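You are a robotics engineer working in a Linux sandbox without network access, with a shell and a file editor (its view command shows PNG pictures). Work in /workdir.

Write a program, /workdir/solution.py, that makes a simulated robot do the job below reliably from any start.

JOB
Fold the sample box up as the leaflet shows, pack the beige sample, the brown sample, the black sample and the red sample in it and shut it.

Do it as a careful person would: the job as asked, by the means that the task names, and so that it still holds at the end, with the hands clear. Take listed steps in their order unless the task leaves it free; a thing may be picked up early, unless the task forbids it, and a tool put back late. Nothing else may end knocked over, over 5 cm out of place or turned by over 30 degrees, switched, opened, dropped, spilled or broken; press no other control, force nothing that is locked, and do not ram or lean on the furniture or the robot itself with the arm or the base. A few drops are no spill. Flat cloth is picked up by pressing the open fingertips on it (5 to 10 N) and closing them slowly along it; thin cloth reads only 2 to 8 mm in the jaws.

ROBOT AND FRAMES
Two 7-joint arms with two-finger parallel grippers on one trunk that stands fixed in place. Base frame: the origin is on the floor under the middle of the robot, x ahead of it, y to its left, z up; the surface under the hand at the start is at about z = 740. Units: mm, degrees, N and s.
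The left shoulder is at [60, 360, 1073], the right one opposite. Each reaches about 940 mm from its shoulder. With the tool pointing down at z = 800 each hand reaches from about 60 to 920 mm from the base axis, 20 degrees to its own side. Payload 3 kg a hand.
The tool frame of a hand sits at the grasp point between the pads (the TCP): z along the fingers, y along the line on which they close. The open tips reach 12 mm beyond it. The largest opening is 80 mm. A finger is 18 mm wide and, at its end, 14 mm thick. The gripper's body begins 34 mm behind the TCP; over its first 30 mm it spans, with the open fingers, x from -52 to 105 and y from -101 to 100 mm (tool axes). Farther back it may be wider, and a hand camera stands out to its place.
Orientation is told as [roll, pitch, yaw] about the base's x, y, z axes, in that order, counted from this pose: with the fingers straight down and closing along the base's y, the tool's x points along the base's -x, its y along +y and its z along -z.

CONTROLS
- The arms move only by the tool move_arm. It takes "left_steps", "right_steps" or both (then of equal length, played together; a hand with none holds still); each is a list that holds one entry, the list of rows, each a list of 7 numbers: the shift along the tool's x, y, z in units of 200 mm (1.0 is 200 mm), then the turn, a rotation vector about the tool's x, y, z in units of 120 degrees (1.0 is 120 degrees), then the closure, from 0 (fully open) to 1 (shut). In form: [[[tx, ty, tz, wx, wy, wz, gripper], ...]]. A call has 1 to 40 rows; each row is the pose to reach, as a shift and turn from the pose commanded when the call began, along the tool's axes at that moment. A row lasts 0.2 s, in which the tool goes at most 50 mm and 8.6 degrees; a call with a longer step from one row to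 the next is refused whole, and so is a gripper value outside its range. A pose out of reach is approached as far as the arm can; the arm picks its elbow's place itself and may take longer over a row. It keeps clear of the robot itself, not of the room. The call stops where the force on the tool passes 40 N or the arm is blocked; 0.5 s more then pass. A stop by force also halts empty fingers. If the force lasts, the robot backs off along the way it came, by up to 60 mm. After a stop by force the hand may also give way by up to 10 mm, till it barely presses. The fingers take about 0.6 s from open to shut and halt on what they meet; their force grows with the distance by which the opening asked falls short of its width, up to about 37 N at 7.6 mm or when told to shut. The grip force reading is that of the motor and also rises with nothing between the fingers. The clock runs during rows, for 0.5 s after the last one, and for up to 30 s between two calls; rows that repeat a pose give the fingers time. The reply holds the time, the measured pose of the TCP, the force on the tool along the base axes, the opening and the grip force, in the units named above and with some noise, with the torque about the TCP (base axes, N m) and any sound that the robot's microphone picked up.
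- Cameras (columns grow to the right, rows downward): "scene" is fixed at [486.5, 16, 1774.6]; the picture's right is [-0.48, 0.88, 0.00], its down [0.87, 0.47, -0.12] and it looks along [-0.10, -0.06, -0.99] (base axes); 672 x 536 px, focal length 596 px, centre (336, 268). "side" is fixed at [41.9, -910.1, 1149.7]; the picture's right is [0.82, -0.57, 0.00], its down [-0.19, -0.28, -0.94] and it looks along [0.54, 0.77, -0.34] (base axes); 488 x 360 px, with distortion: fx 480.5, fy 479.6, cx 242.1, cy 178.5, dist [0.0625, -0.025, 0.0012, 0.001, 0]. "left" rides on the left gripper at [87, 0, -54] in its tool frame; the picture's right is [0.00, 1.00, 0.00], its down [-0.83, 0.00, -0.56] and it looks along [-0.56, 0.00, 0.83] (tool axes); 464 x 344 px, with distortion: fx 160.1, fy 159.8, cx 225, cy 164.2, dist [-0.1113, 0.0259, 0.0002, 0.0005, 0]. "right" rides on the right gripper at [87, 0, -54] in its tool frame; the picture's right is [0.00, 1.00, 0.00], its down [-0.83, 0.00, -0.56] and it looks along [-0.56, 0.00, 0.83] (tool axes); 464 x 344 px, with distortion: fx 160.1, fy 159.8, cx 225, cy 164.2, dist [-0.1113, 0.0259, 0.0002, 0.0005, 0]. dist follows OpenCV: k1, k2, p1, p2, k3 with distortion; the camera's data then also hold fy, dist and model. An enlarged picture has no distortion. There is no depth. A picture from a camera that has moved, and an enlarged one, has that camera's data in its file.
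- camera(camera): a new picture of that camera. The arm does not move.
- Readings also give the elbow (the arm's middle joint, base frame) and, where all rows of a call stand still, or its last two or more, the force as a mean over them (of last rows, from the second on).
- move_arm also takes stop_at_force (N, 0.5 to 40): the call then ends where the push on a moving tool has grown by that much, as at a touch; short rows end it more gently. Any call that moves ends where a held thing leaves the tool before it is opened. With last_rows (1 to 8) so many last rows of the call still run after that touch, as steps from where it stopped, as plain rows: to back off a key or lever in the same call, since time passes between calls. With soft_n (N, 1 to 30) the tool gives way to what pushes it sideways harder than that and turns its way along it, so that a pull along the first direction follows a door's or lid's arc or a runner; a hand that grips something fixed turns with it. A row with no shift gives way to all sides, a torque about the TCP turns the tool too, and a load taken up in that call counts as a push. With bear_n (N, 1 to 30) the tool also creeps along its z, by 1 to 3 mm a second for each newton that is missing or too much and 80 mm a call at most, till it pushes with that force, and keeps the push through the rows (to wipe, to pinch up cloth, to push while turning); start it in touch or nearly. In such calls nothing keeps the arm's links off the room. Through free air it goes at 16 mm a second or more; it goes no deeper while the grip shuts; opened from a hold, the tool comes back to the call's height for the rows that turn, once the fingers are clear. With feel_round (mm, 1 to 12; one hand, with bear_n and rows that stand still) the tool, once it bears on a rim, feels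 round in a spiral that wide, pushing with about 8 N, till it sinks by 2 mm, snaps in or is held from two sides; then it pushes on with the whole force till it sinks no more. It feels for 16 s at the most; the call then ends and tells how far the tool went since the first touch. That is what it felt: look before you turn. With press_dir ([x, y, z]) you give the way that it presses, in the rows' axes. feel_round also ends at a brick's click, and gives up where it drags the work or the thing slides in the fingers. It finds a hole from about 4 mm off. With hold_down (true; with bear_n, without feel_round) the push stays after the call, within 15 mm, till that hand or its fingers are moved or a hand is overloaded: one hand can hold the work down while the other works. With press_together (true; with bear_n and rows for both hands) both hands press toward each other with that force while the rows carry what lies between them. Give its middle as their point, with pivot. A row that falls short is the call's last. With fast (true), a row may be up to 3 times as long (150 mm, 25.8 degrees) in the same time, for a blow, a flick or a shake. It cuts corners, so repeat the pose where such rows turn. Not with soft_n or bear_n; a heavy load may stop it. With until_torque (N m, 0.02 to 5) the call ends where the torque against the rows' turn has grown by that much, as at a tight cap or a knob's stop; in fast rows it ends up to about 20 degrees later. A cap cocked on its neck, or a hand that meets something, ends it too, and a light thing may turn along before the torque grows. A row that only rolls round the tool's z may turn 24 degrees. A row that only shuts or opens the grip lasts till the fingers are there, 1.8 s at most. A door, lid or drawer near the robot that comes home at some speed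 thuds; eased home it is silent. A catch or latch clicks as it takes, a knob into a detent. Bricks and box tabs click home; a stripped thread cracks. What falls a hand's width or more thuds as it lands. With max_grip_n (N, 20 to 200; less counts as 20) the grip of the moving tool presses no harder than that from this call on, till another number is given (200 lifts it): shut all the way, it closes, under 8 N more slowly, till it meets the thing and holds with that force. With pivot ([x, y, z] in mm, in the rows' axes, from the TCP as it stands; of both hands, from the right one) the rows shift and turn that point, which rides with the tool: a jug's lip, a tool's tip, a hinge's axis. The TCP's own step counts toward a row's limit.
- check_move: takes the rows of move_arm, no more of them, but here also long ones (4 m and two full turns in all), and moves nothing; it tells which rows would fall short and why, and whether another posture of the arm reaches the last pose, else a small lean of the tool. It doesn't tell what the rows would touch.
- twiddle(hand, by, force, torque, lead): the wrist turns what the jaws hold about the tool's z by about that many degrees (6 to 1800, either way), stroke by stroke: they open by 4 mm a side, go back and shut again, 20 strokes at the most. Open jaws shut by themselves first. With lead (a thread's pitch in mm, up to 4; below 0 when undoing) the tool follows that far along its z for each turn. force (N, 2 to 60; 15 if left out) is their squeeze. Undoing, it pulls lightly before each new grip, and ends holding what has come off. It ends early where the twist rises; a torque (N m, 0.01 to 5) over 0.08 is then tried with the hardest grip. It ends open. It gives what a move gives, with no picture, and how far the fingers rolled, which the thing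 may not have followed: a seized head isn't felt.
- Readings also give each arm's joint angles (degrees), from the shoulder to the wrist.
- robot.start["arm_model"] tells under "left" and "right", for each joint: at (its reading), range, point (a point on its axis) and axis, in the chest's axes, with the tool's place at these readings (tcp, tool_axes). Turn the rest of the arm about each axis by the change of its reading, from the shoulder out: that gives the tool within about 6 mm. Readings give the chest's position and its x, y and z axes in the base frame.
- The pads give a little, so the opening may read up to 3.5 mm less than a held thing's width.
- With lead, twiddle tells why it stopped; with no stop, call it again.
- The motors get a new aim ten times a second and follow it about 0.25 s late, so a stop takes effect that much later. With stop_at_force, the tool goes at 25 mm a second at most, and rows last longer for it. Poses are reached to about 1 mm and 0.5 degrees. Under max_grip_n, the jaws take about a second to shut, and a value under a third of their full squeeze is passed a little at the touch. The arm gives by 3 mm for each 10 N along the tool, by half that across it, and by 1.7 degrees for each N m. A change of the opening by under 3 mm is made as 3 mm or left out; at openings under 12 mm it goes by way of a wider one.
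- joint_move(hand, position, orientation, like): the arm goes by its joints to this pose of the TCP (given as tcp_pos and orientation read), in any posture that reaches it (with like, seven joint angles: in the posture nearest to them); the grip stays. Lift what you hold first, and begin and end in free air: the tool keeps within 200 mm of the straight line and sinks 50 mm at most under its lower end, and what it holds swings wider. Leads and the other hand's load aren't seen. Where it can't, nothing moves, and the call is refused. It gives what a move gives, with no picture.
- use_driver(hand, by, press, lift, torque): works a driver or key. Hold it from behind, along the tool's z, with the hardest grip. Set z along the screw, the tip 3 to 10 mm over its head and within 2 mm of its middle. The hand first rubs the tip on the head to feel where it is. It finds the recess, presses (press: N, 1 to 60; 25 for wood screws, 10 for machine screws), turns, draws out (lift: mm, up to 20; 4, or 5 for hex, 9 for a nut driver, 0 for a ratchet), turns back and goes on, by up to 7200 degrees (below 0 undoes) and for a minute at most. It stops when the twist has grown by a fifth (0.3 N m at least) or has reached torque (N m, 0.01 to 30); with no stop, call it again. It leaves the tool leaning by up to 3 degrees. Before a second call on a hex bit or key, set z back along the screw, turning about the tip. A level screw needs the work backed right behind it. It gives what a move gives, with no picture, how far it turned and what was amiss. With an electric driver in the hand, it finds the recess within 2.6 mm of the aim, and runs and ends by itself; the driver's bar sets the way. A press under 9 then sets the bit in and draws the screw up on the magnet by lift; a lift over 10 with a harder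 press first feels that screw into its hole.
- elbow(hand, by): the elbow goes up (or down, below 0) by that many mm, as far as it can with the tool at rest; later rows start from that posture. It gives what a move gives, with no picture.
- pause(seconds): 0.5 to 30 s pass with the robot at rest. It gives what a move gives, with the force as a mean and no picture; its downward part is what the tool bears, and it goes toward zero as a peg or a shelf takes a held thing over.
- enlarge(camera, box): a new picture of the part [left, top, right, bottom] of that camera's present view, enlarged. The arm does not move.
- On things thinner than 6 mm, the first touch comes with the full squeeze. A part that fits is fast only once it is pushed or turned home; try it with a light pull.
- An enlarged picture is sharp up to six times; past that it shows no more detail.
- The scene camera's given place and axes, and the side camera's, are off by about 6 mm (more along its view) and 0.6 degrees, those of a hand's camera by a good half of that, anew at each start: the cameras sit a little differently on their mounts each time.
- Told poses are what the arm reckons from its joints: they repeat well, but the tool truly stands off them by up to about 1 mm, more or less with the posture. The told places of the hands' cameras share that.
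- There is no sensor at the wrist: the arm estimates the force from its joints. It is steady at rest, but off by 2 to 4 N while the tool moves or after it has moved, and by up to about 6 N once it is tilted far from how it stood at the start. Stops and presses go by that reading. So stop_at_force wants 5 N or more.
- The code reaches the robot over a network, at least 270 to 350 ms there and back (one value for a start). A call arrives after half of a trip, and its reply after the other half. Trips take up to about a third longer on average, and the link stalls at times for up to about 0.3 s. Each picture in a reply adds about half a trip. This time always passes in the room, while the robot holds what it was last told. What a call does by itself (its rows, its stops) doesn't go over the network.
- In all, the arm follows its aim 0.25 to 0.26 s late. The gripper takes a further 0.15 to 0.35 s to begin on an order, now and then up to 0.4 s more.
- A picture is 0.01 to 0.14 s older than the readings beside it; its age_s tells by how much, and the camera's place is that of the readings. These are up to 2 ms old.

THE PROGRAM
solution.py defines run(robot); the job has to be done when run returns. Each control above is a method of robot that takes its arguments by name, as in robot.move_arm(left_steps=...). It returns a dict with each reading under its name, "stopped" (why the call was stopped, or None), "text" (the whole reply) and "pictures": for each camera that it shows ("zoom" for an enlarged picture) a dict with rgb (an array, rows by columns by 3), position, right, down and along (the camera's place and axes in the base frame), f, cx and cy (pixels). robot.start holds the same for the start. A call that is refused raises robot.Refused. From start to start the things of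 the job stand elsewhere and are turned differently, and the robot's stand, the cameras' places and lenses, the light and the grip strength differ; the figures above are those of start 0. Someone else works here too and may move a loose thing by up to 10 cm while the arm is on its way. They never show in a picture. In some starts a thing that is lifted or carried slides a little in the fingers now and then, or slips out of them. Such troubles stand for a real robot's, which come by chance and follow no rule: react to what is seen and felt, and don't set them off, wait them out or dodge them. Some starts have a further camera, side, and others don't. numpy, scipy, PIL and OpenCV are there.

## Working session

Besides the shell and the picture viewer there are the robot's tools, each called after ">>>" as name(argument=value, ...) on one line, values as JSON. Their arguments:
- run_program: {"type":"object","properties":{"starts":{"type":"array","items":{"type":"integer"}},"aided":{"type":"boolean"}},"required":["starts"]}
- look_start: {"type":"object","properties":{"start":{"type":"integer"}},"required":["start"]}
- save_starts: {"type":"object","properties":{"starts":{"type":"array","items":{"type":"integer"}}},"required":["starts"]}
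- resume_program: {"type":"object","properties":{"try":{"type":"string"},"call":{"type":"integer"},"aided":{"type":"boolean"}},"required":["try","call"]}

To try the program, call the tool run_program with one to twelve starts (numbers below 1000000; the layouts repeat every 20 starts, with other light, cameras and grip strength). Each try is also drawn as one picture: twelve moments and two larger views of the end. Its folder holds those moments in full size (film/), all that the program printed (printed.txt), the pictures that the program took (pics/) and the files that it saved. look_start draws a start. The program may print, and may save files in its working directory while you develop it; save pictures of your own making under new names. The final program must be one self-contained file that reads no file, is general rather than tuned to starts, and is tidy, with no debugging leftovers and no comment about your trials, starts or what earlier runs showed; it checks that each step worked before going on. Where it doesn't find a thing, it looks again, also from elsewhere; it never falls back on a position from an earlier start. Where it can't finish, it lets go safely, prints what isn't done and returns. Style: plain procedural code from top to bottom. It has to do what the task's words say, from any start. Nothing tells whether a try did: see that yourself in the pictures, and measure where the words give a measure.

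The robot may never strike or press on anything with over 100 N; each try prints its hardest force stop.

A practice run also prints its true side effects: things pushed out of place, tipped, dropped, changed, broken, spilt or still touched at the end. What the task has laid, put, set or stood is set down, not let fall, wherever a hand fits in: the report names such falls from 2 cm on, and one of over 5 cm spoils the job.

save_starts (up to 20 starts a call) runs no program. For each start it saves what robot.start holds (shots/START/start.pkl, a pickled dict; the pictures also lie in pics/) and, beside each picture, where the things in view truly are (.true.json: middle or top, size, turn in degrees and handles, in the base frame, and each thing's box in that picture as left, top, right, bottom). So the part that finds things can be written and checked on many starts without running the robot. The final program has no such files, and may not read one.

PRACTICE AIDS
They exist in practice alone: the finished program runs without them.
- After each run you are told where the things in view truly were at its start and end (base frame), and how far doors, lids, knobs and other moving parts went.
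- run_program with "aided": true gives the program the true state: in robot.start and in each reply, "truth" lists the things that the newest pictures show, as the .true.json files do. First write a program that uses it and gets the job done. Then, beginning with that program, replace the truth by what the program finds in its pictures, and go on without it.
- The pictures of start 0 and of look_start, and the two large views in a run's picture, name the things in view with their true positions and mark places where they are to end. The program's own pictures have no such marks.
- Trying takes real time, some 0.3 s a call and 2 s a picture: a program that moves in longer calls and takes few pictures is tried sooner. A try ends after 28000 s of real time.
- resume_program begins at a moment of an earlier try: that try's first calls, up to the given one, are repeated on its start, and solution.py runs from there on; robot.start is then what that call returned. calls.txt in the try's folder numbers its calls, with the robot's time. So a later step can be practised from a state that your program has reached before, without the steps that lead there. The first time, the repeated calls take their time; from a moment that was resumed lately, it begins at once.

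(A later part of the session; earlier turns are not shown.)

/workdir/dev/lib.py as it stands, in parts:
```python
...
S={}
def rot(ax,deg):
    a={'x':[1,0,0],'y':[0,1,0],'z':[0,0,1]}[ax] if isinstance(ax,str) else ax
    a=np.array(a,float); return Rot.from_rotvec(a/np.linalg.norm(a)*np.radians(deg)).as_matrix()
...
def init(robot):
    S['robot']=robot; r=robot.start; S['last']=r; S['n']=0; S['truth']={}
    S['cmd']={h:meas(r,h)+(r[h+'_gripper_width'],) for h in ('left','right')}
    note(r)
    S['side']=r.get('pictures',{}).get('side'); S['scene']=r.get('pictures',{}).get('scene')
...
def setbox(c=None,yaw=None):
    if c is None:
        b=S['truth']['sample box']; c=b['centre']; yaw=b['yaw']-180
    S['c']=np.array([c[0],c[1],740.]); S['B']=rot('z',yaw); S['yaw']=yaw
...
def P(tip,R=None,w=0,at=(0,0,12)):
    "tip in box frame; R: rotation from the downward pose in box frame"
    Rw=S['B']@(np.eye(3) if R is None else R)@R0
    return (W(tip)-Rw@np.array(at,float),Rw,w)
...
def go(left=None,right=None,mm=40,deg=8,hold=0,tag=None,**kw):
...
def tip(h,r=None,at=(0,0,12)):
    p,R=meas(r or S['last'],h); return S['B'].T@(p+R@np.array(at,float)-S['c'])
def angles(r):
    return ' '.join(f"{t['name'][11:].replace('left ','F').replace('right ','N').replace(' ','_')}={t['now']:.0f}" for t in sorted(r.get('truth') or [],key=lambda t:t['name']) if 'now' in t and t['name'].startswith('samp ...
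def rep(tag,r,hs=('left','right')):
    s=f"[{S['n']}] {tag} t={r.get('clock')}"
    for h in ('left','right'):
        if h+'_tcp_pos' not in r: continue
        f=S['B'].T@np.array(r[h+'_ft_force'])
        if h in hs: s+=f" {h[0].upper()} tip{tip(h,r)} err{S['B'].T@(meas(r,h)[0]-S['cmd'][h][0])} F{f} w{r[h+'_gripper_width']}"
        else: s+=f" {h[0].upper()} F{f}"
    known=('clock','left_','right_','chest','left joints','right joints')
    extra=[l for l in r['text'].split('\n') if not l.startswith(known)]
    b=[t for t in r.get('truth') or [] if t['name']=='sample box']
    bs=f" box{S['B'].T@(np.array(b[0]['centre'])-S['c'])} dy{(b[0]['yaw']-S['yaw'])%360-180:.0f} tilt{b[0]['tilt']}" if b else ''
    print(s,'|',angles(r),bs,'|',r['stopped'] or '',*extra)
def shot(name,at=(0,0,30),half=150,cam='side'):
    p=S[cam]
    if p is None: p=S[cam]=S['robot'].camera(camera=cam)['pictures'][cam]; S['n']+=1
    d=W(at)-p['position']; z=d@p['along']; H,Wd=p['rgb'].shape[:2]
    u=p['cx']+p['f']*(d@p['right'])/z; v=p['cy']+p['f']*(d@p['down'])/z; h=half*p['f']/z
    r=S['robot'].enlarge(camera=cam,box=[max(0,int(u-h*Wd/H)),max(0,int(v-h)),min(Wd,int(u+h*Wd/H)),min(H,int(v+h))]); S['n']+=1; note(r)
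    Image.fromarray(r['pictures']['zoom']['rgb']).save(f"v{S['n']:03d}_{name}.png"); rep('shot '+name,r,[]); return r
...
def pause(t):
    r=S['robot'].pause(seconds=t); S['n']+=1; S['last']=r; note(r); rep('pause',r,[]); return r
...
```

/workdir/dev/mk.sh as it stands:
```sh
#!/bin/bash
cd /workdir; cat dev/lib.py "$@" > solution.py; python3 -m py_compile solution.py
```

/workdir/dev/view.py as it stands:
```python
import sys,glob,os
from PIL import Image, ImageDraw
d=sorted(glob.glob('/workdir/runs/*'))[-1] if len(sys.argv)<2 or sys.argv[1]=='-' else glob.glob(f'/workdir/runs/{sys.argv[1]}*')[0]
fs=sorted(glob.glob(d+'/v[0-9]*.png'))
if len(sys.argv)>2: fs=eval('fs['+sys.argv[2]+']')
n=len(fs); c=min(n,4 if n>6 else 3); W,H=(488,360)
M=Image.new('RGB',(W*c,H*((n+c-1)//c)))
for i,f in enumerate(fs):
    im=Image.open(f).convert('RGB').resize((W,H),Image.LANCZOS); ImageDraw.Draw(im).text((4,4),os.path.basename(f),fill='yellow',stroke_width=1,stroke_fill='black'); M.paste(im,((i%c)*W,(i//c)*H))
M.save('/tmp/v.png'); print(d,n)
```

>>> run_program(starts=[17], aided=true)

```text
start 17: the program ran to its end; ended at 26 s after 13 calls; force stops 0; side effects: sample box is still touched; picture: runs/006_start17/film.png
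truly, at the start (base frame, mm): sample box middle [467.0, -171.0, 741.0], turned 159.0 degrees; sample middle [358.0, 53.0, 749.0], turned -139.0 degrees; sample box inside top [467.0, -173.0, 743.0], turned 159.0 degrees; sample middle [510.0, 329.0, 749.0], turned 1.0 degrees; sample middle [441.0, 157.0, 749.0], turned -22.0 degrees; sample middle [583.0, 243.0, 749.0], turned 85.0 degrees; sample box left side middle [570.0, -212.0, 741.0], turned to 0.0 degrees (shut 90.0, open 0.0); sample box front wall middle [506.0, -73.0, 741.0], turned to -0.0 degrees (shut 90.0, open 0.0); sample box wall top middle [516.0, -48.0, 741.0], turned to -0.0 degrees (shut 90.0, open 0.0); sample box left front ear middle [609.0, -111.0, 741.0], turned to -0.0 degrees (shut 90.0, open 0.0); sample box back wall middle [429.0, -269.0, 741.0], turned to -0.0 degrees (shut 90.0, open 0.0); sample box inner wall middle [525.0, -24.0, 741.0], turned to 0.0 degrees (shut 90.0, open 0.0); sample box right side middle [365.0, -131.0, 741.0], turned to 0.0 degrees (shut 90.0, open 0.0); sample box left back ear middle [532.0, -309.0, 741.0], turned to 0.0 degrees (shut 90.0, open 0.0); sample box right front ear middle [404.0, -31.0, 741.0], turned to -0.0 degrees (shut 90.0, open 0.0); sample box right back ear middle [327.0, -229.0, 741.0], turned to 0.0 degrees (shut 90.0, open 0.0)
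truly, at the end (base frame, mm): sample box middle [467.0, -174.0, 741.0], turned 158.0 degrees; sample middle [358.0, 53.0, 749.0], turned -139.0 degrees; sample box inside top [466.0, -175.0, 743.0], turned 158.0 degrees; sample middle [510.0, 329.0, 749.0], turned 1.0 degrees; sample middle [441.0, 157.0, 749.0], turned -22.0 degrees; sample middle [583.0, 243.0, 749.0], turned 85.0 degrees; sample box front wall middle [506.0, -76.0, 742.0], turned to 0.9 degrees (shut 90.0, open 0.0); sample box left side middle [569.0, -215.0, 742.0], turned to 0.0 degrees (shut 90.0, open 0.0); sample box left back ear middle [529.0, -312.0, 742.0], turned to 0.5 degrees (shut 90.0, open 0.0); sample box wall top middle [516.0, -51.0, 742.0], turned to -0.0 degrees (shut 90.0, open 0.0); sample box right front ear middle [405.0, -33.0, 742.0], turned to 1.2 degrees (shut 90.0, open 0.0); sample box right side middle [365.0, -132.0, 742.0], turned to 0.1 degrees (shut 90.0, open 0.0); sample box inner wall middle [526.0, -27.0, 743.0], turned to -0.0 degrees (shut 90.0, open 0.0); sample box back wall middle [427.0, -271.0, 742.0], turned to 0.1 degrees (shut 90.0, open 0.0); sample box left front ear middle [609.0, -115.0, 742.0], turned to 1.3 degrees (shut 90.0, open 0.0); sample box left lid wing middle [481.0, -404.0, 742.0], turned to -0.0 degrees (shut 90.0, open 0.0)
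truly, parts that move: sample box left side turns from 90 (shut) to 0 (open) degrees: 0 at the start, 0 to 13.7 on the way, 0 at the end; sample box front wall turns from 90 (shut) to 0 (open) degrees: -0 at the start, -0 to 1.3 on the way, 0.9 at the end; sample box wall top turns from 90 (shut) to 0 (open) degrees: -0 at the start, -0 to -0 on the way, -0 at the end; sample box left front ear turns from 90 (shut) to 0 (open) degrees: -0 at the start, -0 to 1.3 on the way, 1.3 at the end; sample box back wall turns from 90 (shut) to 0 (open) degrees: -0 at the start, -1.2 to 0.1 on the way, 0.1 at the end; sample box inner wall turns from 90 (shut) to 0 (open) degrees: 0 at the start, 0 to 0 on the way, -0 at the end; sample box right side turns from 90 (shut) to 0 (open) degrees: 0 at the start, 0 to 0.1 on the way, 0.1 at the end; sample box left back ear turns from 90 (shut) to 0 (open) degrees: 0 at the start, 0 to 0.5 on the way, 0.5 at the end
long as the tool got stopped in row 13 (right hand): the force on the tool changed by as much as was asked; the commanded pose now lies on the row's line, as far along as the tool got
[6] off t=14.2 L F[-3.5  3.5 14. ] R tip[155.8 -50.7   1.6] err[ 0.8 -0.6 -0. ] F[-1.3 -1.3 -0.8] w0.0 | back_wall=0 front_wall=0 inner_wall=-0 Fback_ear=0 Ffront_ear=0 Flid_wing=-0 Fside=0 Nfront_ear=0 Nside=0 wall_top=-0  box[ 1.7 -1.5  1. ] dy0 tilt0 | 
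[7] edge t=17.6 L F[-3.4  3.1 14. ] R tip[147.6 -51.4   1.7] err[0. 0. 0.] F[-0.4 -1.4 -0.4] w0.0 | back_wall=0 front_wall=0 inner_wall=-0 Fback_ear=0 Ffront_ear=0 Flid_wing=-0 Fside=0 Nfront_ear=0 Nside=0 wall_top=-0  box[ 1.7 -1.5  1. ] dy-1 tilt0 | stopped in row 12 (right hand): the force on the tool changed by as much as was asked; the commanded pose now lies on the row's line, as far along as the tool got stopped in row 12 (right hand): the force on the tool changed by as much as was asked; the commanded pose now lies on the row's line, as far along as the tool got
[8] shot edge t=None | back_wall=0 front_wall=0 inner_wall=-0 Fback_ear=0 Ffront_ear=0 Flid_wing=-0 Fside=0 Nfront_ear=0 Nside=0 wall_top=-0  box[ 1.7 -1.5  1. ] dy-1 tilt0 |  6.28 times; it has an f, cx and cy of its own
[9] a10 t=19.9 L F[-3.7  3.3 14.3] R tip[146.5 -50.6   8.5] err[ 1.6 -0.6 -0.9] F[ 6.6 -4.  -2.3] w0.0 | back_wall=-0 front_wall=0 inner_wall=-0 Fback_ear=0 Ffront_ear=0 Flid_wing=-0 Fside=8 Nfront_ear=0 Nside=0 wall_top=-0  box[ 1.7 -1.5  2. ] dy-1 tilt0 | 
[10] a20 t=21.5 L F[-4.2  2.5 14.5] R tip[144.9 -50.9  15.7] err[ 2.1 -1.  -1.3] F[ 6.6 -6.  -4.1] w0.0 | back_wall=-1 front_wall=1 inner_wall=-0 Fback_ear=0 Ffront_ear=0 Flid_wing=-0 Fside=14 Nfront_ear=1 Nside=0 wall_top=-0  box[ 0.7 -1.9  3. ] dy-1 tilt1 | 
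[11] a30 t=23.1 L F[-4.8  1.5 16.3] R tip[139.6 -48.6  23.8] err[ 0.2  1.3 -0.3] F[-0.1 -1.7 -1.2] w0.0 | back_wall=0 front_wall=1 inner_wall=-0 Fback_ear=0 Ffront_ear=1 Flid_wing=-0 Fside=0 Nfront_ear=1 Nside=0 wall_top=-0  box[ 0.7 -1.9  1. ] dy-1 tilt0 | 
[12] a45 t=25.1 L F[-4.1  0.8 15.4] R tip[132.2 -49.3  33.2] err[-0.   0.6 -0.2] F[ 0.6 -2.4 -2. ] w0.0 | back_wall=0 front_wall=1 inner_wall=-0 Fback_ear=0 Ffront_ear=1 Flid_wing=-0 Fside=0 Nfront_ear=1 Nside=0 wall_top=-0  box[ 1.1 -2.8  1. ] dy-1 tilt0 | 
[13] shot 45 t=None | back_wall=0 front_wall=1 inner_wall=-0 Fback_ear=0 Ffront_ear=1 Flid_wing=-0 Fside=0 Nfront_ear=1 Nside=0 wall_top=-0  box[ 1.1 -2.8  1. ] dy-1 tilt0 |  6.28 times; it has an f, cx and cy of its own
```

```bash
cd /workdir; python3 dev/view.py
```

```text
/workdir/runs/006_start17 2
```

View /tmp/v.png

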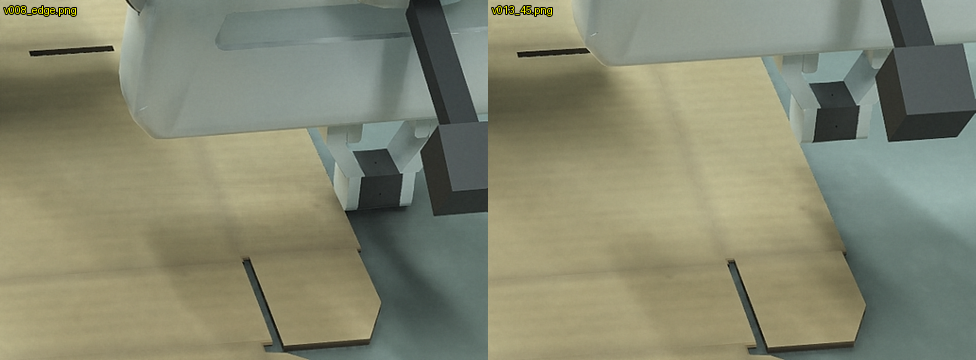

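```bash
cd /workdir; python3 - <<'E'
s=open('dev/lib.py').read()
s=s.replace("if not l.startswith(known)]","if not l.startswith(known) and l!=r['stopped'] and 'its own' not in l]").replace("r['stopped'] or '',*extra","(r['stopped'] or '')[:90],*extra")
open('dev/lib.py','w').write(s)
E
cat > dev/e1.py <<'E'
def run(robot):
    init(robot); setbox()
    RL=rot('x',-12)@rot('y',-15); RR=rot('z',90)
    RL=rot('y',-18)
    go(left=P([-70,0,150],RL,60),right=P([190,0,150],RR),tag='above')
    go(left=P([-70,0,12],RL,60),right=P([155,0,10],RR),tag='down')
    go(left=P([-70,0,-5],RL,60),mm=2,stop_at_force=6,tag='touchL')
    go(left=S['cmd']['left'],hold=4,bear_n=20,hold_down=True,tag='bear')
    go(right=P([155,0,-5],RR),mm=2,stop_at_force=5,tag='touchR')
    z=tip('right')[2]
    go(right=P([155,0,z+0.5],RR),hold=2,tag='off')
    go(right=P([140,0,z+0.5],RR),mm=1,stop_at_force=5,tag='edge')
    x=tip('right')[0]
    for a in (10,20,30,40,50):
        r=47-3
        go(right=P([x-47+r*np.cos(np.radians(a)),0,z+min(a,20)*0.7],RR),mm=2,hold=2,tag=f'a{a}')
    shot('45',(100,0,20),100)
    for a in (60,75,90):
        go(right=P([x-47+min(r*np.cos(np.radians(a)),18/np.tan(np.radians(a))),0,z+18],RR),mm=4,hold=2,tag=f'a{a}')
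    shot('90',(100,0,20),100)
    for X in (105,110,120,140,160):
        go(right=P([X,0,z+18],RR),mm=4,hold=2,tag=f'back{X}')
    pause(5); pause(20)
    shot('rel',(100,0,20),100)
E
dev/mk.sh dev/e1.py
```

```text
(no output)
```

>>> run_program(starts=[17], aided=true)

```text
start 17: the program ran to its end; ended at 67 s after 25 calls; force stops 1, the hardest at 40 N; side effects: sample box is still touched; picture: runs/007_start17/film.png
truly, at the start (base frame, mm): sample box middle [467.0, -171.0, 741.0], turned 159.0 degrees; sample middle [358.0, 53.0, 749.0], turned -139.0 degrees; sample box inside top [467.0, -173.0, 743.0], turned 159.0 degrees; sample middle [510.0, 329.0, 749.0], turned 1.0 degrees; sample middle [441.0, 157.0, 749.0], turned -22.0 degrees; sample middle [583.0, 243.0, 749.0], turned 85.0 degrees; sample box left side middle [570.0, -212.0, 741.0], turned to 0.0 degrees (shut 90.0, open 0.0); sample box front wall middle [506.0, -73.0, 741.0], turned to -0.0 degrees (shut 90.0, open 0.0); sample box wall top middle [516.0, -48.0, 741.0], turned to -0.0 degrees (shut 90.0, open 0.0); sample box left front ear middle [609.0, -111.0, 741.0], turned to -0.0 degrees (shut 90.0, open 0.0); sample box back wall middle [429.0, -269.0, 741.0], turned to -0.0 degrees (shut 90.0, open 0.0); sample box inner wall middle [525.0, -24.0, 741.0], turned to 0.0 degrees (shut 90.0, open 0.0); sample box right side middle [365.0, -131.0, 741.0], turned to 0.0 degrees (shut 90.0, open 0.0); sample box left back ear middle [532.0, -309.0, 741.0], turned to 0.0 degrees (shut 90.0, open 0.0); sample box right front ear middle [404.0, -31.0, 741.0], turned to -0.0 degrees (shut 90.0, open 0.0); sample box right back ear middle [327.0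, -229.0, 741.0], turned to 0.0 degrees (shut 90.0, open 0.0)
truly, at the end (base frame, mm): sample box middle [468.0, -173.0, 741.0], turned 159.0 degrees; sample middle [358.0, 53.0, 749.0], turned -139.0 degrees; sample box inside top [467.0, -175.0, 743.0], turned 159.0 degrees; sample middle [510.0, 329.0, 749.0], turned 1.0 degrees; sample middle [441.0, 157.0, 749.0], turned -22.0 degrees; sample middle [583.0, 243.0, 749.0], turned 85.0 degrees; sample box right side middle [365.0, -133.0, 742.0], turned to 1.3 degrees (shut 90.0, open 0.0); sample box left side middle [570.0, -213.0, 744.0], turned to 6.4 degrees (shut 90.0, open 0.0); sample box right back ear middle [327.0, -231.0, 742.0], turned to 0.1 degrees (shut 90.0, open 0.0); sample box right front ear middle [404.0, -33.0, 742.0], turned to 0.0 degrees (shut 90.0, open 0.0); sample box left front ear middle [609.0, -113.0, 744.0], turned to -0.0 degrees (shut 90.0, open 0.0); sample box left back ear middle [532.0, -311.0, 744.0], turned to 0.0 degrees (shut 90.0, open 0.0); sample box back wall middle [429.0, -272.0, 741.0], turned to 0.0 degrees (shut 90.0, open 0.0); sample box front wall middle [506.0, -75.0, 742.0], turned to 0.2 degrees (shut 90.0, open 0.0); sample box wall top middle [516.0, -50.0, 742.0], turned to -0.0 degrees (shut 90.0, open 0.0); sample box inner wall middle [525.0, -26.0, 742.0], turned to -0.0 degrees (shut 90.0, open 0.0)
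truly, parts that move: sample box left side turns from 90 (shut) to 0 (open) degrees: 0 at the start, 0 to 23.5 on the way, 6.4 at the end; sample box front wall turns from 90 (shut) to 0 (open) degrees: -0 at the start, -0 to 0.3 on the way, 0.2 at the end; sample box wall top turns from 90 (shut) to 0 (open) degrees: -0 at the start, -0 to -0 on the way, -0 at the end; sample box left front ear turns from 90 (shut) to 0 (open) degrees: -0 at the start, -0 to -0 on the way, -0 at the end; sample box back wall turns from 90 (shut) to 0 (open) degrees: -0 at the start, -0 to 0.9 on the way, 0 at the end; sample box inner wall turns from 90 (shut) to 0 (open) degrees: 0 at the start, 0 to 0 on the way, -0 at the end; sample box right side turns from 90 (shut) to 0 (open) degrees: 0 at the start, 0 to 2.6 on the way, 1.3 at the end; sample box left back ear turns from 90 (shut) to 0 (open) degrees: 0 at the start, 0 to 0 on the way, 0 at the end
er_wall=-0 Fback_ear=0 Ffront_ear=-0 Fside=6 Nback_ear=0 Nfront_ear=0 Nside=1 wall_top=-0  box[ 0.7 -1.9  1. ] dy0 tilt0 |  stops so far: 1, the hardest at 40 N
[17] shot 90 t=None | back_wall=0 front_wall=0 inner_wall=-0 Fback_ear=0 Ffront_ear=-0 Fside=6 Nback_ear=0 Nfront_ear=0 Nside=1 wall_top=-0  box[ 0.7 -1.9  1. ] dy0 tilt0 | 
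[18] back105 t=31.9 L F[-0.5 -2.3 -1. ] R tip[105.4  -0.5  18.2] err[ 0.4 -0.5  0.2] F[-0.6 -0.6  1.5] w0.0 | back_wall=0 front_wall=0 inner_wall=-0 Fback_ear=0 Ffront_ear=-0 Fside=6 Nback_ear=0 Nfront_ear=0 Nside=1 wall_top=-0  box[ 0.7 -1.9  1. ] dy0 tilt0 |  stops so far: 1, the hardest at 40 N
[19] back110 t=33.4 L F[-0.5 -2.3 -1.1] R tip[110.4   0.1  18.1] err[0.4 0.2 0.1] F[-1.2 -0.3  0.9] w0.0 | back_wall=0 front_wall=0 inner_wall=-0 Fback_ear=0 Ffront_ear=-0 Fside=6 Nback_ear=0 Nfront_ear=0 Nside=1 wall_top=-0  box[ 0.7 -1.9  1. ] dy0 tilt0 |  stops so far: 1, the hardest at 40 N
[20] back120 t=35.2 L F[-0.3 -2.3 -1.1] R tip[120.7  -0.3  18.1] err[ 0.7 -0.3  0.1] F[-1.2 -1.4 -1.2] w0.0 | back_wall=0 front_wall=0 inner_wall=-0 Fback_ear=0 Ffront_ear=-0 Fside=6 Nback_ear=0 Nfront_ear=0 Nside=1 wall_top=-0  box[ 0.7 -1.9  1. ] dy0 tilt0 |  stops so far: 1, the hardest at 40 N
[21] back140 t=37.4 L F[-0.3 -2.5 -1.1] R tip[140.7  -0.1  17.9] err[ 0.7 -0.1 -0.1] F[ 1.  -0.6  1.1] w0.0 | back_wall=0 front_wall=0 inner_wall=-0 Fback_ear=0 Ffront_ear=-0 Fside=6 Nback_ear=0 Nfront_ear=0 Nside=1 wall_top=-0  box[ 0.7 -1.9  1. ] dy0 tilt0 |  stops so far: 1, the hardest at 40 N
[22] back160 t=39.6 L F[-0.5 -2.6 -1.1] R tip[160.6  -0.1  18.1] err[ 0.6 -0.1  0.1] F[-1.1 -0.3  0.3] w0.0 | back_wall=0 front_wall=0 inner_wall=-0 Fback_ear=0 Ffront_ear=-0 Fside=6 Nback_ear=0 Nfront_ear=0 Nside=1 wall_top=-0  box[ 1.7 -1.5  1. ] dy0 tilt0 |  stops so far: 1, the hardest at 40 N
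[23] pause t=45.4 L F[-0.3 -2.5 -1.2] R F[-1.  -0.3  0.3] | back_wall=0 front_wall=0 inner_wall=-0 Fback_ear=0 Ffront_ear=-0 Fside=6 Nback_ear=0 Nfront_ear=0 Nside=1 wall_top=-0  box[ 1.7 -1.5  1. ] dy0 tilt0 |  stops so far: 1, the hardest at 40 N
[24] pause t=66.2 L F[-0.4 -2.5 -1.1] R F[-1.  -0.2  0.3] | back_wall=0 front_wall=0 inner_wall=-0 Fback_ear=0 Ffront_ear=-0 Fside=6 Nback_ear=0 Nfront_ear=0 Nside=1 wall_top=-0  box[ 1.7 -1.5  1. ] dy0 tilt0 |  stops so far: 1, the hardest at 40 N
[25] shot rel t=None | back_wall=0 front_wall=0 inner_wall=-0 Fback_ear=0 Ffront_ear=-0 Fside=6 Nback_ear=0 Nfront_ear=0 Nside=1 wall_top=-0  box[ 1.7 -1.5  1. ] dy0 tilt0 |
```

```bash
cd /workdir; python3 dev/view.py; cat $(ls -d runs/* | tail -1)/printed.txt
```

```text
/workdir/runs/007_start17 3
[1] above t=3.1 L tip[-70.2  -0.4 150.7] err[-0.2 -0.4  0.7] F[ 1.5 -2.6 -0.8] w59.8 R tip[189.5  -0.3 149.6] err[-0.4 -0.3 -0.4] F[-1.  -0.7  0.8] w0.0 | back_wall=-0 front_wall=-0 inner_wall=0 Fback_ear=0 Ffront_ear=-0 Fside=0 Nback_ear=0 Nfront_ear=-0 Nside=0 wall_top=-0  box[0. 0. 1.] dy0 tilt0 | 
[2] down t=4.7 L tip[-69.7  -0.   12.6] err[ 0.2 -0.   0.6] F[-0.8 -2.9  0.4] w59.8 R tip[154.6   0.1  10.4] err[-0.4  0.1  0.4] F[ 0.5 -0.  -0.1] w0.0 | back_wall=-0 front_wall=-0 inner_wall=0 Fback_ear=0 Ffront_ear=-0 Fside=0 Nback_ear=0 Nfront_ear=-0 Nside=0 wall_top=-0  box[0. 0. 1.] dy0 tilt0 | 
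[3] touchL t=6.8 L tip[-69.4  -0.2   6.1] err[0. 0. 0.] F[-0.8 -1.6  0.2] w59.8 R F[ 0.2 -0.6  0.2] | back_wall=0 front_wall=0 inner_wall=-0 Fback_ear=0 Ffront_ear=-0 Fside=0 Nback_ear=0 Nfront_ear=0 Nside=0 wall_top=-0  box[ 0.4 -0.9  1. ] dy0 tilt0 | stopped in row 7 (left hand): the force on the tool changed by as much as was asked; the c
[4] bear t=8.5 L tip[-67.6  -1.3   5.7] err[0. 0. 0.] F[-4.7  1.4 18.6] w59.8 R F[ 0.3 -0.5  0.1] | back_wall=0 front_wall=0 inner_wall=-0 Fback_ear=0 Ffront_ear=-0 Fside=-0 Nback_ear=0 Nfront_ear=0 Nside=0 wall_top=-0  box[ 2.6 -1.2  1. ] dy0 tilt0 | 
[5] touchR t=10.9 L F[-4.3  1.  18.5] R tip[154.    0.1   0. ] err[0. 0. 0.] F[-1.6 -0.3  0. ] w0.0 | back_wall=0 front_wall=0 inner_wall=-0 Fback_ear=0 Ffront_ear=-0 Fside=-0 Nback_ear=0 Nfront_ear=0 Nside=0 wall_top=-0  box[ 2.6 -1.2  1. ] dy0 tilt0 | stopped in row 8 (right hand): the force on the tool changed by as much as was asked; the 
[6] off t=12.3 L F[-3.9  1.  18.4] R tip[155.3  -0.5   0.5] err[ 0.3 -0.5 -0. ] F[-2.   1.2  0.1] w0.0 | back_wall=0 front_wall=0 inner_wall=-0 Fback_ear=0 Ffront_ear=-0 Fside=-0 Nback_ear=0 Nfront_ear=0 Nside=0 wall_top=-0  box[ 2.6 -1.2  1. ] dy0 tilt0 | 
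[7] edge t=15.0 L F[-5.2  2.  21. ] R tip[149.6  -0.2   0.5] err[0. 0. 0.] F[ 0.9 -2.1 -0.6] w0.0 | back_wall=0 front_wall=0 inner_wall=-0 Fback_ear=0 Ffront_ear=-0 Fside=-0 Nback_ear=0 Nfront_ear=0 Nside=0 wall_top=-0  box[ 2.9 -2.1  1. ] dy0 tilt0 | stopped in row 9 (right hand): the force on the tool changed by as much as was asked; the 
[8] a10 t=16.9 L F[-5.4  1.7 19.5] R tip[148.9  -0.5   7.3] err[ 2.9 -0.5  0.3] F[ 6.8 -0.3 -2.6] w0.0 | back_wall=0 front_wall=0 inner_wall=-0 Fback_ear=0 Ffront_ear=-0 Fside=4 Nback_ear=0 Nfront_ear=0 Nside=1 wall_top=-0  box[ 2.9 -2.1  3. ] dy0 tilt1 | 
[9] a20 t=18.9 L F[-5.9  1.9 20.1] R tip[147.9  -0.5  14.5] err[ 3.8 -0.5  0.5] F[ 9.8 -3.2 -1.5] w0.0 | back_wall=1 front_wall=0 inner_wall=-0 Fback_ear=0 Ffront_ear=-0 Fside=5 Nback_ear=0 Nfront_ear=0 Nside=3 wall_top=-0  box[ 2.9 -2.1  5. ] dy0 tilt3 | 
[10] a30 t=20.5 L F[-7.  -0.7 18. ] R tip[146.2  -0.9  15.6] err[ 5.3 -0.9  1.6] F[14.9 -1.8 -0.6] w0.0 | back_wall=1 front_wall=0 inner_wall=-0 Fback_ear=0 Ffront_ear=-0 Fside=7 Nback_ear=0 Nfront_ear=0 Nside=2 wall_top=-0  box[ 2.  -2.4  5. ] dy0 tilt2 | 
[11] a40 t=22.3 L F[-11.3   0.4  18.7] R tip[143.7  -0.9  16.7] err[ 7.2 -0.9  2.7] F[17.7 -2.4  0.3] w0.0 | back_wall=1 front_wall=0 inner_wall=-0 Fback_ear=0 Ffront_ear=-0 Fside=12 Nback_ear=0 Nfront_ear=0 Nside=2 wall_top=-0  box[ 0.7 -1.9  4. ] dy0 tilt2 | 
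[12] a50 t=24.1 L F[-12.   0.  18.] R tip[140.4  -0.9  18.9] err[ 9.3 -0.9  4.9] F[21.4 -4.7  2.7] w0.0 | back_wall=0 front_wall=0 inner_wall=-0 Fback_ear=0 Ffront_ear=-0 Fside=24 Nback_ear=0 Nfront_ear=0 Nside=2 wall_top=-0  box[-0.2 -2.2  1. ] dy0 tilt0 | 
[13] shot 45 t=None | back_wall=0 front_wall=0 inner_wall=-0 Fback_ear=0 Ffront_ear=-0 Fside=24 Nback_ear=0 Nfront_ear=0 Nside=2 wall_top=-0  box[-0.2 -2.2  1. ] dy0 tilt0 | 
[14] a60 t=26.0 L F[-1.3 -1.9  0.7] R tip[129.9  -0.9  17.7] err[0. 0. 0.] F[-0.8 -1.  -1. ] w0.0 | back_wall=0 front_wall=0 inner_wall=-0 Fback_ear=0 Ffront_ear=-0 Fside=6 Nback_ear=0 Nfront_ear=0 Nside=1 wall_top=-0  box[ 0.7 -1.9  1. ] dy0 tilt0 | stopped in row 3 (left hand): the force on the tool passed its limit at 40 N (the readings stops so far: 1, the hardest at 40 N
[15] a75 t=28.4 L F[-0.5 -2.6 -1.2] R tip[108.2  -0.2  18. ] err[ 0.7 -0.2 -0. ] F[-1.1  0.2  1.2] w0.0 | back_wall=0 front_wall=0 inner_wall=-0 Fback_ear=0 Ffront_ear=-0 Fside=6 Nback_ear=0 Nfront_ear=0 Nside=1 wall_top=-0  box[ 0.7 -1.9  1. ] dy0 tilt0 |  stops so far: 1, the hardest at 40 N
[16] a90 t=29.9 L F[-0.6 -2.5 -1.1] R tip[103.4   0.2  18. ] err[ 0.8  0.3 -0. ] F[-0.2 -0.2  2. ] w0.0 | back_wall=0 front_wall=0 inner_wall=-0 Fback_ear=0 Ffront_ear=-0 Fside=6 Nback_ear=0 Nfront_ear=0 Nside=1 wall_top=-0  box[ 0.7 -1.9  1. ] dy0 tilt0 |  stops so far: 1, the hardest at 40 N
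[17] shot 90 t=None | back_wall=0 front_wall=0 inner_wall=-0 Fback_ear=0 Ffront_ear=-0 Fside=6 Nback_ear=0 Nfront_ear=0 Nside=1 wall_top=-0  box[ 0.7 -1.9  1. ] dy0 tilt0 | 
[18] back105 t=31.9 L F[-0.5 -2.3 -1. ] R tip[105.4  -0.5  18.2] err[ 0.4 -0.5  0.2] F[-0.6 -0.6  1.5] w0.0 | back_wall=0 front_wall=0 inner_wall=-0 Fback_ear=0 Ffront_ear=-0 Fside=6 Nback_ear=0 Nfront_ear=0 Nside=1 wall_top=-0  box[ 0.7 -1.9  1. ] dy0 tilt0 |  stops so far: 1, the hardest at 40 N
[19] back110 t=33.4 L F[-0.5 -2.3 -1.1] R tip[110.4   0.1  18.1] err[0.4 0.2 0.1] F[-1.2 -0.3  0.9] w0.0 | back_wall=0 front_wall=0 inner_wall=-0 Fback_ear=0 Ffront_ear=-0 Fside=6 Nback_ear=0 Nfront_ear=0 Nside=1 wall_top=-0  box[ 0.7 -1.9  1. ] dy0 tilt0 |  stops so far: 1, the hardest at 40 N
[20] back120 t=35.2 L F[-0.3 -2.3 -1.1] R tip[120.7  -0.3  18.1] err[ 0.7 -0.3  0.1] F[-1.2 -1.4 -1.2] w0.0 | back_wall=0 front_wall=0 inner_wall=-0 Fback_ear=0 Ffront_ear=-0 Fside=6 Nback_ear=0 Nfront_ear=0 Nside=1 wall_top=-0  box[ 0.7 -1.9  1. ] dy0 tilt0 |  stops so far: 1, the hardest at 40 N
[21] back140 t=37.4 L F[-0.3 -2.5 -1.1] R tip[140.7  -0.1  17.9] err[ 0.7 -0.1 -0.1] F[ 1.  -0.6  1.1] w0.0 | back_wall=0 front_wall=0 inner_wall=-0 Fback_ear=0 Ffront_ear=-0 Fside=6 Nback_ear=0 Nfront_ear=0 Nside=1 wall_top=-0  box[ 0.7 -1.9  1. ] dy0 tilt0 |  stops so far: 1, the hardest at 40 N
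[22] back160 t=39.6 L F[-0.5 -2.6 -1.1] R tip[160.6  -0.1  18.1] err[ 0.6 -0.1  0.1] F[-1.1 -0.3  0.3] w0.0 | back_wall=0 front_wall=0 inner_wall=-0 Fback_ear=0 Ffront_ear=-0 Fside=6 Nback_ear=0 Nfront_ear=0 Nside=1 wall_top=-0  box[ 1.7 -1.5  1. ] dy0 tilt0 |  stops so far: 1, the hardest at 40 N
[23] pause t=45.4 L F[-0.3 -2.5 -1.2] R F[-1.  -0.3  0.3] | back_wall=0 front_wall=0 inner_wall=-0 Fback_ear=0 Ffront_ear=-0 Fside=6 Nback_ear=0 Nfront_ear=0 Nside=1 wall_top=-0  box[ 1.7 -1.5  1. ] dy0 tilt0 |  stops so far: 1, the hardest at 40 N
[24] pause t=66.2 L F[-0.4 -2.5 -1.1] R F[-1.  -0.2  0.3] | back_wall=0 front_wall=0 inner_wall=-0 Fback_ear=0 Ffront_ear=-0 Fside=6 Nback_ear=0 Nfront_ear=0 Nside=1 wall_top=-0  box[ 1.7 -1.5  1. ] dy0 tilt0 |  stops so far: 1, the hardest at 40 N
[25] shot rel t=None | back_wall=0 front_wall=0 inner_wall=-0 Fback_ear=0 Ffront_ear=-0 Fside=6 Nback_ear=0 Nfront_ear=0 Nside=1 wall_top=-0  box[ 1.7 -1.5  1. ] dy0 tilt0 | 
```

View /tmp/v.png

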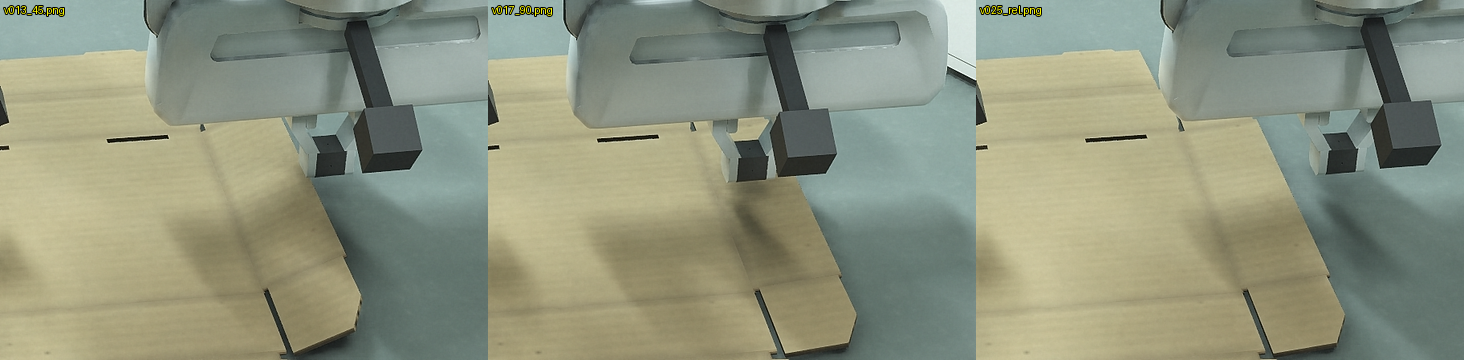

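```bash
cd /workdir; python3 - <<'E'
s=open('dev/lib.py').read()
s=s.replace("    print(s,'|',","    log(s,'|',").replace("and 'its own' not in l]","and 'its own' not in l and not l.startswith('stops so far')]")
s=s.replace("def rot(ax","def log(*a):\n    with open('log.txt','a') as f: print(*a,file=f)\ndef rot(ax")
s=s.replace("""    return ' '.join(f"{t['name'][11:].replace('left ','F').replace('right ','N').replace(' ','_')}={t['now']:.0f}" for t in sorted(r.get('truth') or [],key=lambda t:t['name']) if 'now' in t and t['name'].startswith('sample box'))""",
"""    N={'left side':'sF','right side':'sN','left front ear':'efF','right front ear':'efN','left back ear':'ebF','right back ear':'ebN','front wall':'fw','wall top':'top','inner wall':'in','back wall':'bw','lid':'lid','lid flap':'flap','left lid wing':'wF','right lid wing':'wN'}
    T={t['name'][11:]:t['now'] for t in r.get('truth') or [] if 'now' in t and t['name'].startswith('sample box')}
    return ' '.join(f"{v}={T[k]:.0f}" for k,v in N.items() if k in T and abs(T[k])>1.5)""")
s=s.replace("""        else: s+=f" {h[0].upper()} F{f}\"""","""        elif S.get('both'): s+=f" {h[0].upper()} F{f}\"""")
s=s.replace("""t={r.get('clock')}\"""","""{r.get('clock') or ''}\"""")
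open('dev/lib.py','w').write(s)
E
cat > dev/e1.py <<'E'
def run(robot):
    init(robot); setbox()
    RR=rot('z',180); RL=rot('y',-20)
    go(left=P([-20,0,150],RL,60),right=P([190,0,150],rot('z',90)),tag='above')
    go(right=P([190,0,150],rot('z',179),40),tag='above')
    go(left=P([-20,0,12],RL,60),right=P([150,0,8],RR,40),tag='down')
    go(left=P([-20,0,-5],RL,60),mm=2,stop_at_force=6,tag='touchL')
    go(left=S['cmd']['left'],hold=4,bear_n=20,hold_down=True,tag='bear')
    go(right=P([150,0,-5],RR,40),mm=2,stop_at_force=5,tag='touchR')
    z=tip('right')[2]
    go(right=P([150,0,z],RR,40),hold=2,tag='off')
    go(right=P([135,0,z],RR,40),mm=1,stop_at_force=5,tag='edge')
    x=tip('right')[0]
    shot('edge',(130,0,20),50)
    for a in (0,5,10,20,30,40,50,60):
        r=47-3
        go(right=P([x-47+r*np.cos(np.radians(a)),0,z+r*np.sin(np.radians(a))*min(1,1.3-a/100)],RR,40),mm=2,hold=2,tag=f'a{a}')
    shot('60',(100,0,20),100)
E
dev/mk.sh dev/e1.py; cat > dev/res.sh <<'E'
#!/bin/bash
cd /workdir; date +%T; python3 dev/view.py; tail -n ${1:-60} $(ls -d runs/* | tail -1)/log.txt
E
chmod +x dev/res.sh
```

```text
(no output)
```

>>> run_program(starts=[17], aided=true)

```text
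start 17: the program ran to its end; ended at 34 s after 18 calls; force stops 0; side effects: sample box is still touched; picture: runs/008_start17/film.png
truly, at the start (base frame, mm): sample box middle [467.0, -171.0, 741.0], turned 159.0 degrees; sample middle [358.0, 53.0, 749.0], turned -139.0 degrees; sample box inside top [467.0, -173.0, 743.0], turned 159.0 degrees; sample middle [510.0, 329.0, 749.0], turned 1.0 degrees; sample middle [441.0, 157.0, 749.0], turned -22.0 degrees; sample middle [583.0, 243.0, 749.0], turned 85.0 degrees; sample box left side middle [570.0, -212.0, 741.0], turned to 0.0 degrees (shut 90.0, open 0.0); sample box front wall middle [506.0, -73.0, 741.0], turned to -0.0 degrees (shut 90.0, open 0.0); sample box wall top middle [516.0, -48.0, 741.0], turned to -0.0 degrees (shut 90.0, open 0.0); sample box left front ear middle [609.0, -111.0, 741.0], turned to -0.0 degrees (shut 90.0, open 0.0); sample box back wall middle [429.0, -269.0, 741.0], turned to -0.0 degrees (shut 90.0, open 0.0); sample box inner wall middle [525.0, -24.0, 741.0], turned to 0.0 degrees (shut 90.0, open 0.0); sample box right side middle [365.0, -131.0, 741.0], turned to 0.0 degrees (shut 90.0, open 0.0); sample box left back ear middle [532.0, -309.0, 741.0], turned to 0.0 degrees (shut 90.0, open 0.0); sample box right front ear middle [404.0, -31.0, 741.0], turned to -0.0 degrees (shut 90.0, open 0.0); sample box right back ear middle [327.0, -229.0, 741.0], turned to 0.0 degrees (shut 90.0, open 0.0)
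truly, at the end (base frame, mm): sample box middle [470.0, -174.0, 741.0], turned 158.0 degrees; sample middle [358.0, 53.0, 749.0], turned -139.0 degrees; sample box inside top [469.0, -175.0, 743.0], turned 158.0 degrees; sample middle [510.0, 329.0, 749.0], turned 1.0 degrees; sample middle [441.0, 157.0, 749.0], turned -22.0 degrees; sample middle [583.0, 243.0, 749.0], turned 85.0 degrees; sample box left side middle [573.0, -214.0, 741.0], turned to 0.0 degrees (shut 90.0, open 0.0); sample box right side middle [368.0, -133.0, 741.0], turned to 0.1 degrees (shut 90.0, open 0.0); sample box back wall middle [431.0, -272.0, 741.0], turned to 0.1 degrees (shut 90.0, open 0.0); sample box front wall middle [509.0, -76.0, 742.0], turned to 0.0 degrees (shut 90.0, open 0.0); sample box left front ear middle [612.0, -114.0, 742.0], turned to 0.0 degrees (shut 90.0, open 0.0); sample box left back ear middle [534.0, -312.0, 742.0], turned to 0.0 degrees (shut 90.0, open 0.0); sample box right back ear middle [329.0, -231.0, 742.0], turned to 0.1 degrees (shut 90.0, open 0.0); sample box wall top middle [519.0, -51.0, 742.0], turned to 0.0 degrees (shut 90.0, open 0.0); sample box right front ear middle [407.0, -34.0, 742.0], turned to 0.0 degrees (shut 90.0, open 0.0); sample box inner wall middle [528.0, -26.0, 742.0], turned to -0.0 degrees (shut 90.0, open 0.0)
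truly, parts that move: sample box left side turns from 90 (shut) to 0 (open) degrees: 0 at the start, 0 to 8.9 on the way, 0 at the end; sample box front wall turns from 90 (shut) to 0 (open) degrees: -0 at the start, -0 to -0 on the way, 0 at the end; sample box wall top turns from 90 (shut) to 0 (open) degrees: -0 at the start, -0 to -0 on the way, 0 at the end; sample box left front ear turns from 90 (shut) to 0 (open) degrees: -0 at the start, -0 to -0 on the way, 0 at the end; sample box back wall turns from 90 (shut) to 0 (open) degrees: -0 at the start, -0 to 0.1 on the way, 0.1 at the end; sample box inner wall turns from 90 (shut) to 0 (open) degrees: 0 at the start, 0 to 0 on the way, -0 at the end; sample box right side turns from 90 (shut) to 0 (open) degrees: 0 at the start, 0 to 0.1 on the way, 0.1 at the end; sample box left back ear turns from 90 (shut) to 0 (open) degrees: 0 at the start, 0 to 0 on the way, 0 at the end
```

```bash
/workdir/dev/res.sh
```

```text
22:03:57
/workdir/runs/008_start17 2
[1] above 3.8 L tip[-19.5   1.2 150.8] err[0.5 1.1 0.8] F[ 0.3 -1.2 -1.8] w59.8 R tip[189.9   0.5 150.9] err[-0.1  0.5  0.9] F[-0.8 -0.2 -0.4] w0.0 |   box[0. 0. 1.] dy0 tilt0 | 
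[2] above 7.0 R tip[189.4   0.2 151.1] err[-0.6  0.2  1.1] F[-0.8 -2.3  0.2] w40.5 |   box[0. 0. 1.] dy0 tilt0 | 
[3] down 9.3 L tip[-19.9   0.   12.7] err[0.1 0.  0.7] F[ 0.9 -2.8 -1.2] w59.8 R tip[149.5  -0.4   7.6] err[-0.5 -0.4 -0.4] F[-1.  -0.6  0.9] w40.5 |   box[0. 0. 1.] dy0 tilt0 | 
[4] touchL 11.4 L tip[-19.7  -0.3   6.3] err[0. 0. 0.] F[-0.3 -1.4 -1.9] w59.8 |   box[0.9 0.4 1. ] dy0 tilt0 | stopped in row 6 (left hand): the force on the tool changed by as much as was asked; the c
[5] bear 13.1 L tip[-16.6  -2.1   5.9] err[0. 0. 0.] F[-3.8  0.2 19.8] w60.2 |   box[ 3.9 -1.7  1. ] dy-1 tilt0 | 
[6] touchR 15.4 R tip[149.4  -0.2   0.1] err[0. 0. 0.] F[-1.2 -1.2 -0.9] w40.5 |   box[ 3.9 -1.7  1. ] dy-1 tilt0 | stopped in row 7 (right hand): the force on the tool changed by as much as was asked; the 
[7] off 16.8 R tip[149.5  -0.1   0.3] err[-0.6 -0.   0.2] F[-1.2 -1.2 -0.9] w40.5 |   box[ 3.9 -1.7  1. ] dy-1 tilt0 | 
[8] edge 19.0 R tip[145.9  -0.6   0.3] err[0. 0. 0.] F[ 2.  -1.5 -0.5] w40.5 |   box[ 3.9 -1.7  1. ] dy-1 tilt0 | stopped in row 7 (right hand): the force on the tool changed by as much as was asked; the 
[9] shot edge  |   box[ 3.9 -1.7  1. ] dy-1 tilt0 | 
[10] a0 21.1 R tip[145.7  -0.4   0.1] err[ 2.8 -0.4 -0. ] F[ 8.9 -3.2  0.1] w39.8 |   box[ 3.9 -1.7  1. ] dy-1 tilt0 | 
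[11] a5 22.7 R tip[145.6   0.    4. ] err[ 2.9 -0.   0.1] F[ 7.7 -1.6 -1.4] w39.8 | sF=5  box[ 3.9 -1.7  1. ] dy-1 tilt0 | 
[12] a10 24.3 R tip[145.2   0.1   8. ] err[2.9 0.  0.3] F[ 7.1 -1.5 -1.5] w40.1 | sF=9  box[ 3.9 -1.7  1. ] dy-1 tilt0 | 
[13] a20 26.3 R tip[140.4   1.3  14.5] err[ 0.3  1.2 -0.6] F[-0.7  0.4 -0.8] w40.5 |   box[ 3.9 -1.7  1. ] dy-1 tilt0 | 
[14] a30 28.3 R tip[137.1   0.5  21.1] err[ 0.2  0.5 -1. ] F[-1.4  0.6  0.7] w40.5 |   box[ 3.9 -1.7  1. ] dy-1 tilt0 | 
[15] a40 30.1 R tip[132.8   0.3  24.9] err[ 0.3  0.2 -0.7] F[-0.1 -0.1  1. ] w40.5 |   box[ 3.9 -1.7  1. ] dy-1 tilt0 | 
[16] a50 31.9 R tip[127.2   0.3  26.7] err[ 0.1  0.2 -0.4] F[ 0.3 -0.7 -0.3] w40.5 |   box[ 3.9 -1.7  1. ] dy-1 tilt0 | 
[17] a60 33.9 R tip[120.9   0.9  26.4] err[ 0.1  0.8 -0.4] F[ 0.6 -0.4 -0.2] w40.5 |   box[ 3.9 -1.7  1. ] dy-1 tilt0 | 
[18] shot 60  |   box[ 3.9 -1.7  1. ] dy-1 tilt0 | 
```

View /tmp/v.png

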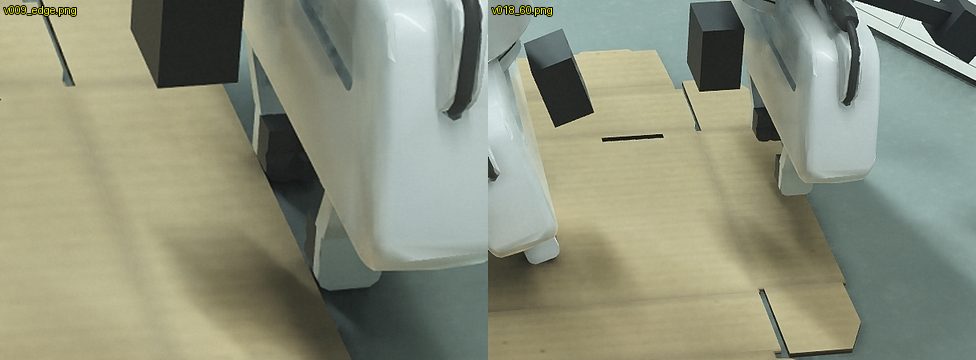

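```bash
cd /workdir; cat > dev/tops.py <<'E'
import pickle, json, numpy as np, cv2
def proj(p,X):
    d=X-p['position']; z=d@p['along']; x=d@p['right']/z; y=d@p['down']/z
    if 'dist' in p:
        k1,k2,p1,p2,k3=p['dist']; r=x*x+y*y; f=1+k1*r+k2*r*r
        x,y=x*f+2*p1*x*y+p2*(r+2*x*x), y*f+p1*(r+2*y*y)+2*p2*x*y
    return p['cx']+p['f']*x, p['cy']+p.get('fy',p['f'])*y
s=0.36
tiles=[]
for i in range(20):
    d=pickle.load(open(f'shots/{i}/start.pkl','rb')); p=d['pictures']['scene']
    Y,X=np.meshgrid(np.arange(600,-760,-1/s),np.arange(1050,100,-1/s))
    u,v=proj(p,np.stack([X,Y,np.full_like(X,740)],-1))
    im=cv2.remap(p['rgb'],u.astype('f4'),v.astype('f4'),cv2.INTER_LINEAR)[...,::-1].copy()
    px=lambda x,y:(int((600-y)*s),int((1050-x)*s))
    for x in range(200,1001,200): cv2.line(im,px(x,600),px(x,560),(0,255,255),1); cv2.putText(im,str(x),px(x,555),0,0.3,(0,255,255))
    cv2.line(im,px(100,0),px(1050,0),(0,255,255),1)
    for sy in (360,-360): cv2.circle(im,px(60,sy),int(760*s),(255,0,255),1)
    cv2.putText(im,str(i),(440,20),0,0.7,(0,0,255),2)
    tiles.append(im)
M=np.vstack([np.hstack(tiles[k:k+4]) for k in range(0,20,4)]); cv2.imwrite('/tmp/tops.png',M)
E
python3 dev/tops.py
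```

```text
(no output)
```

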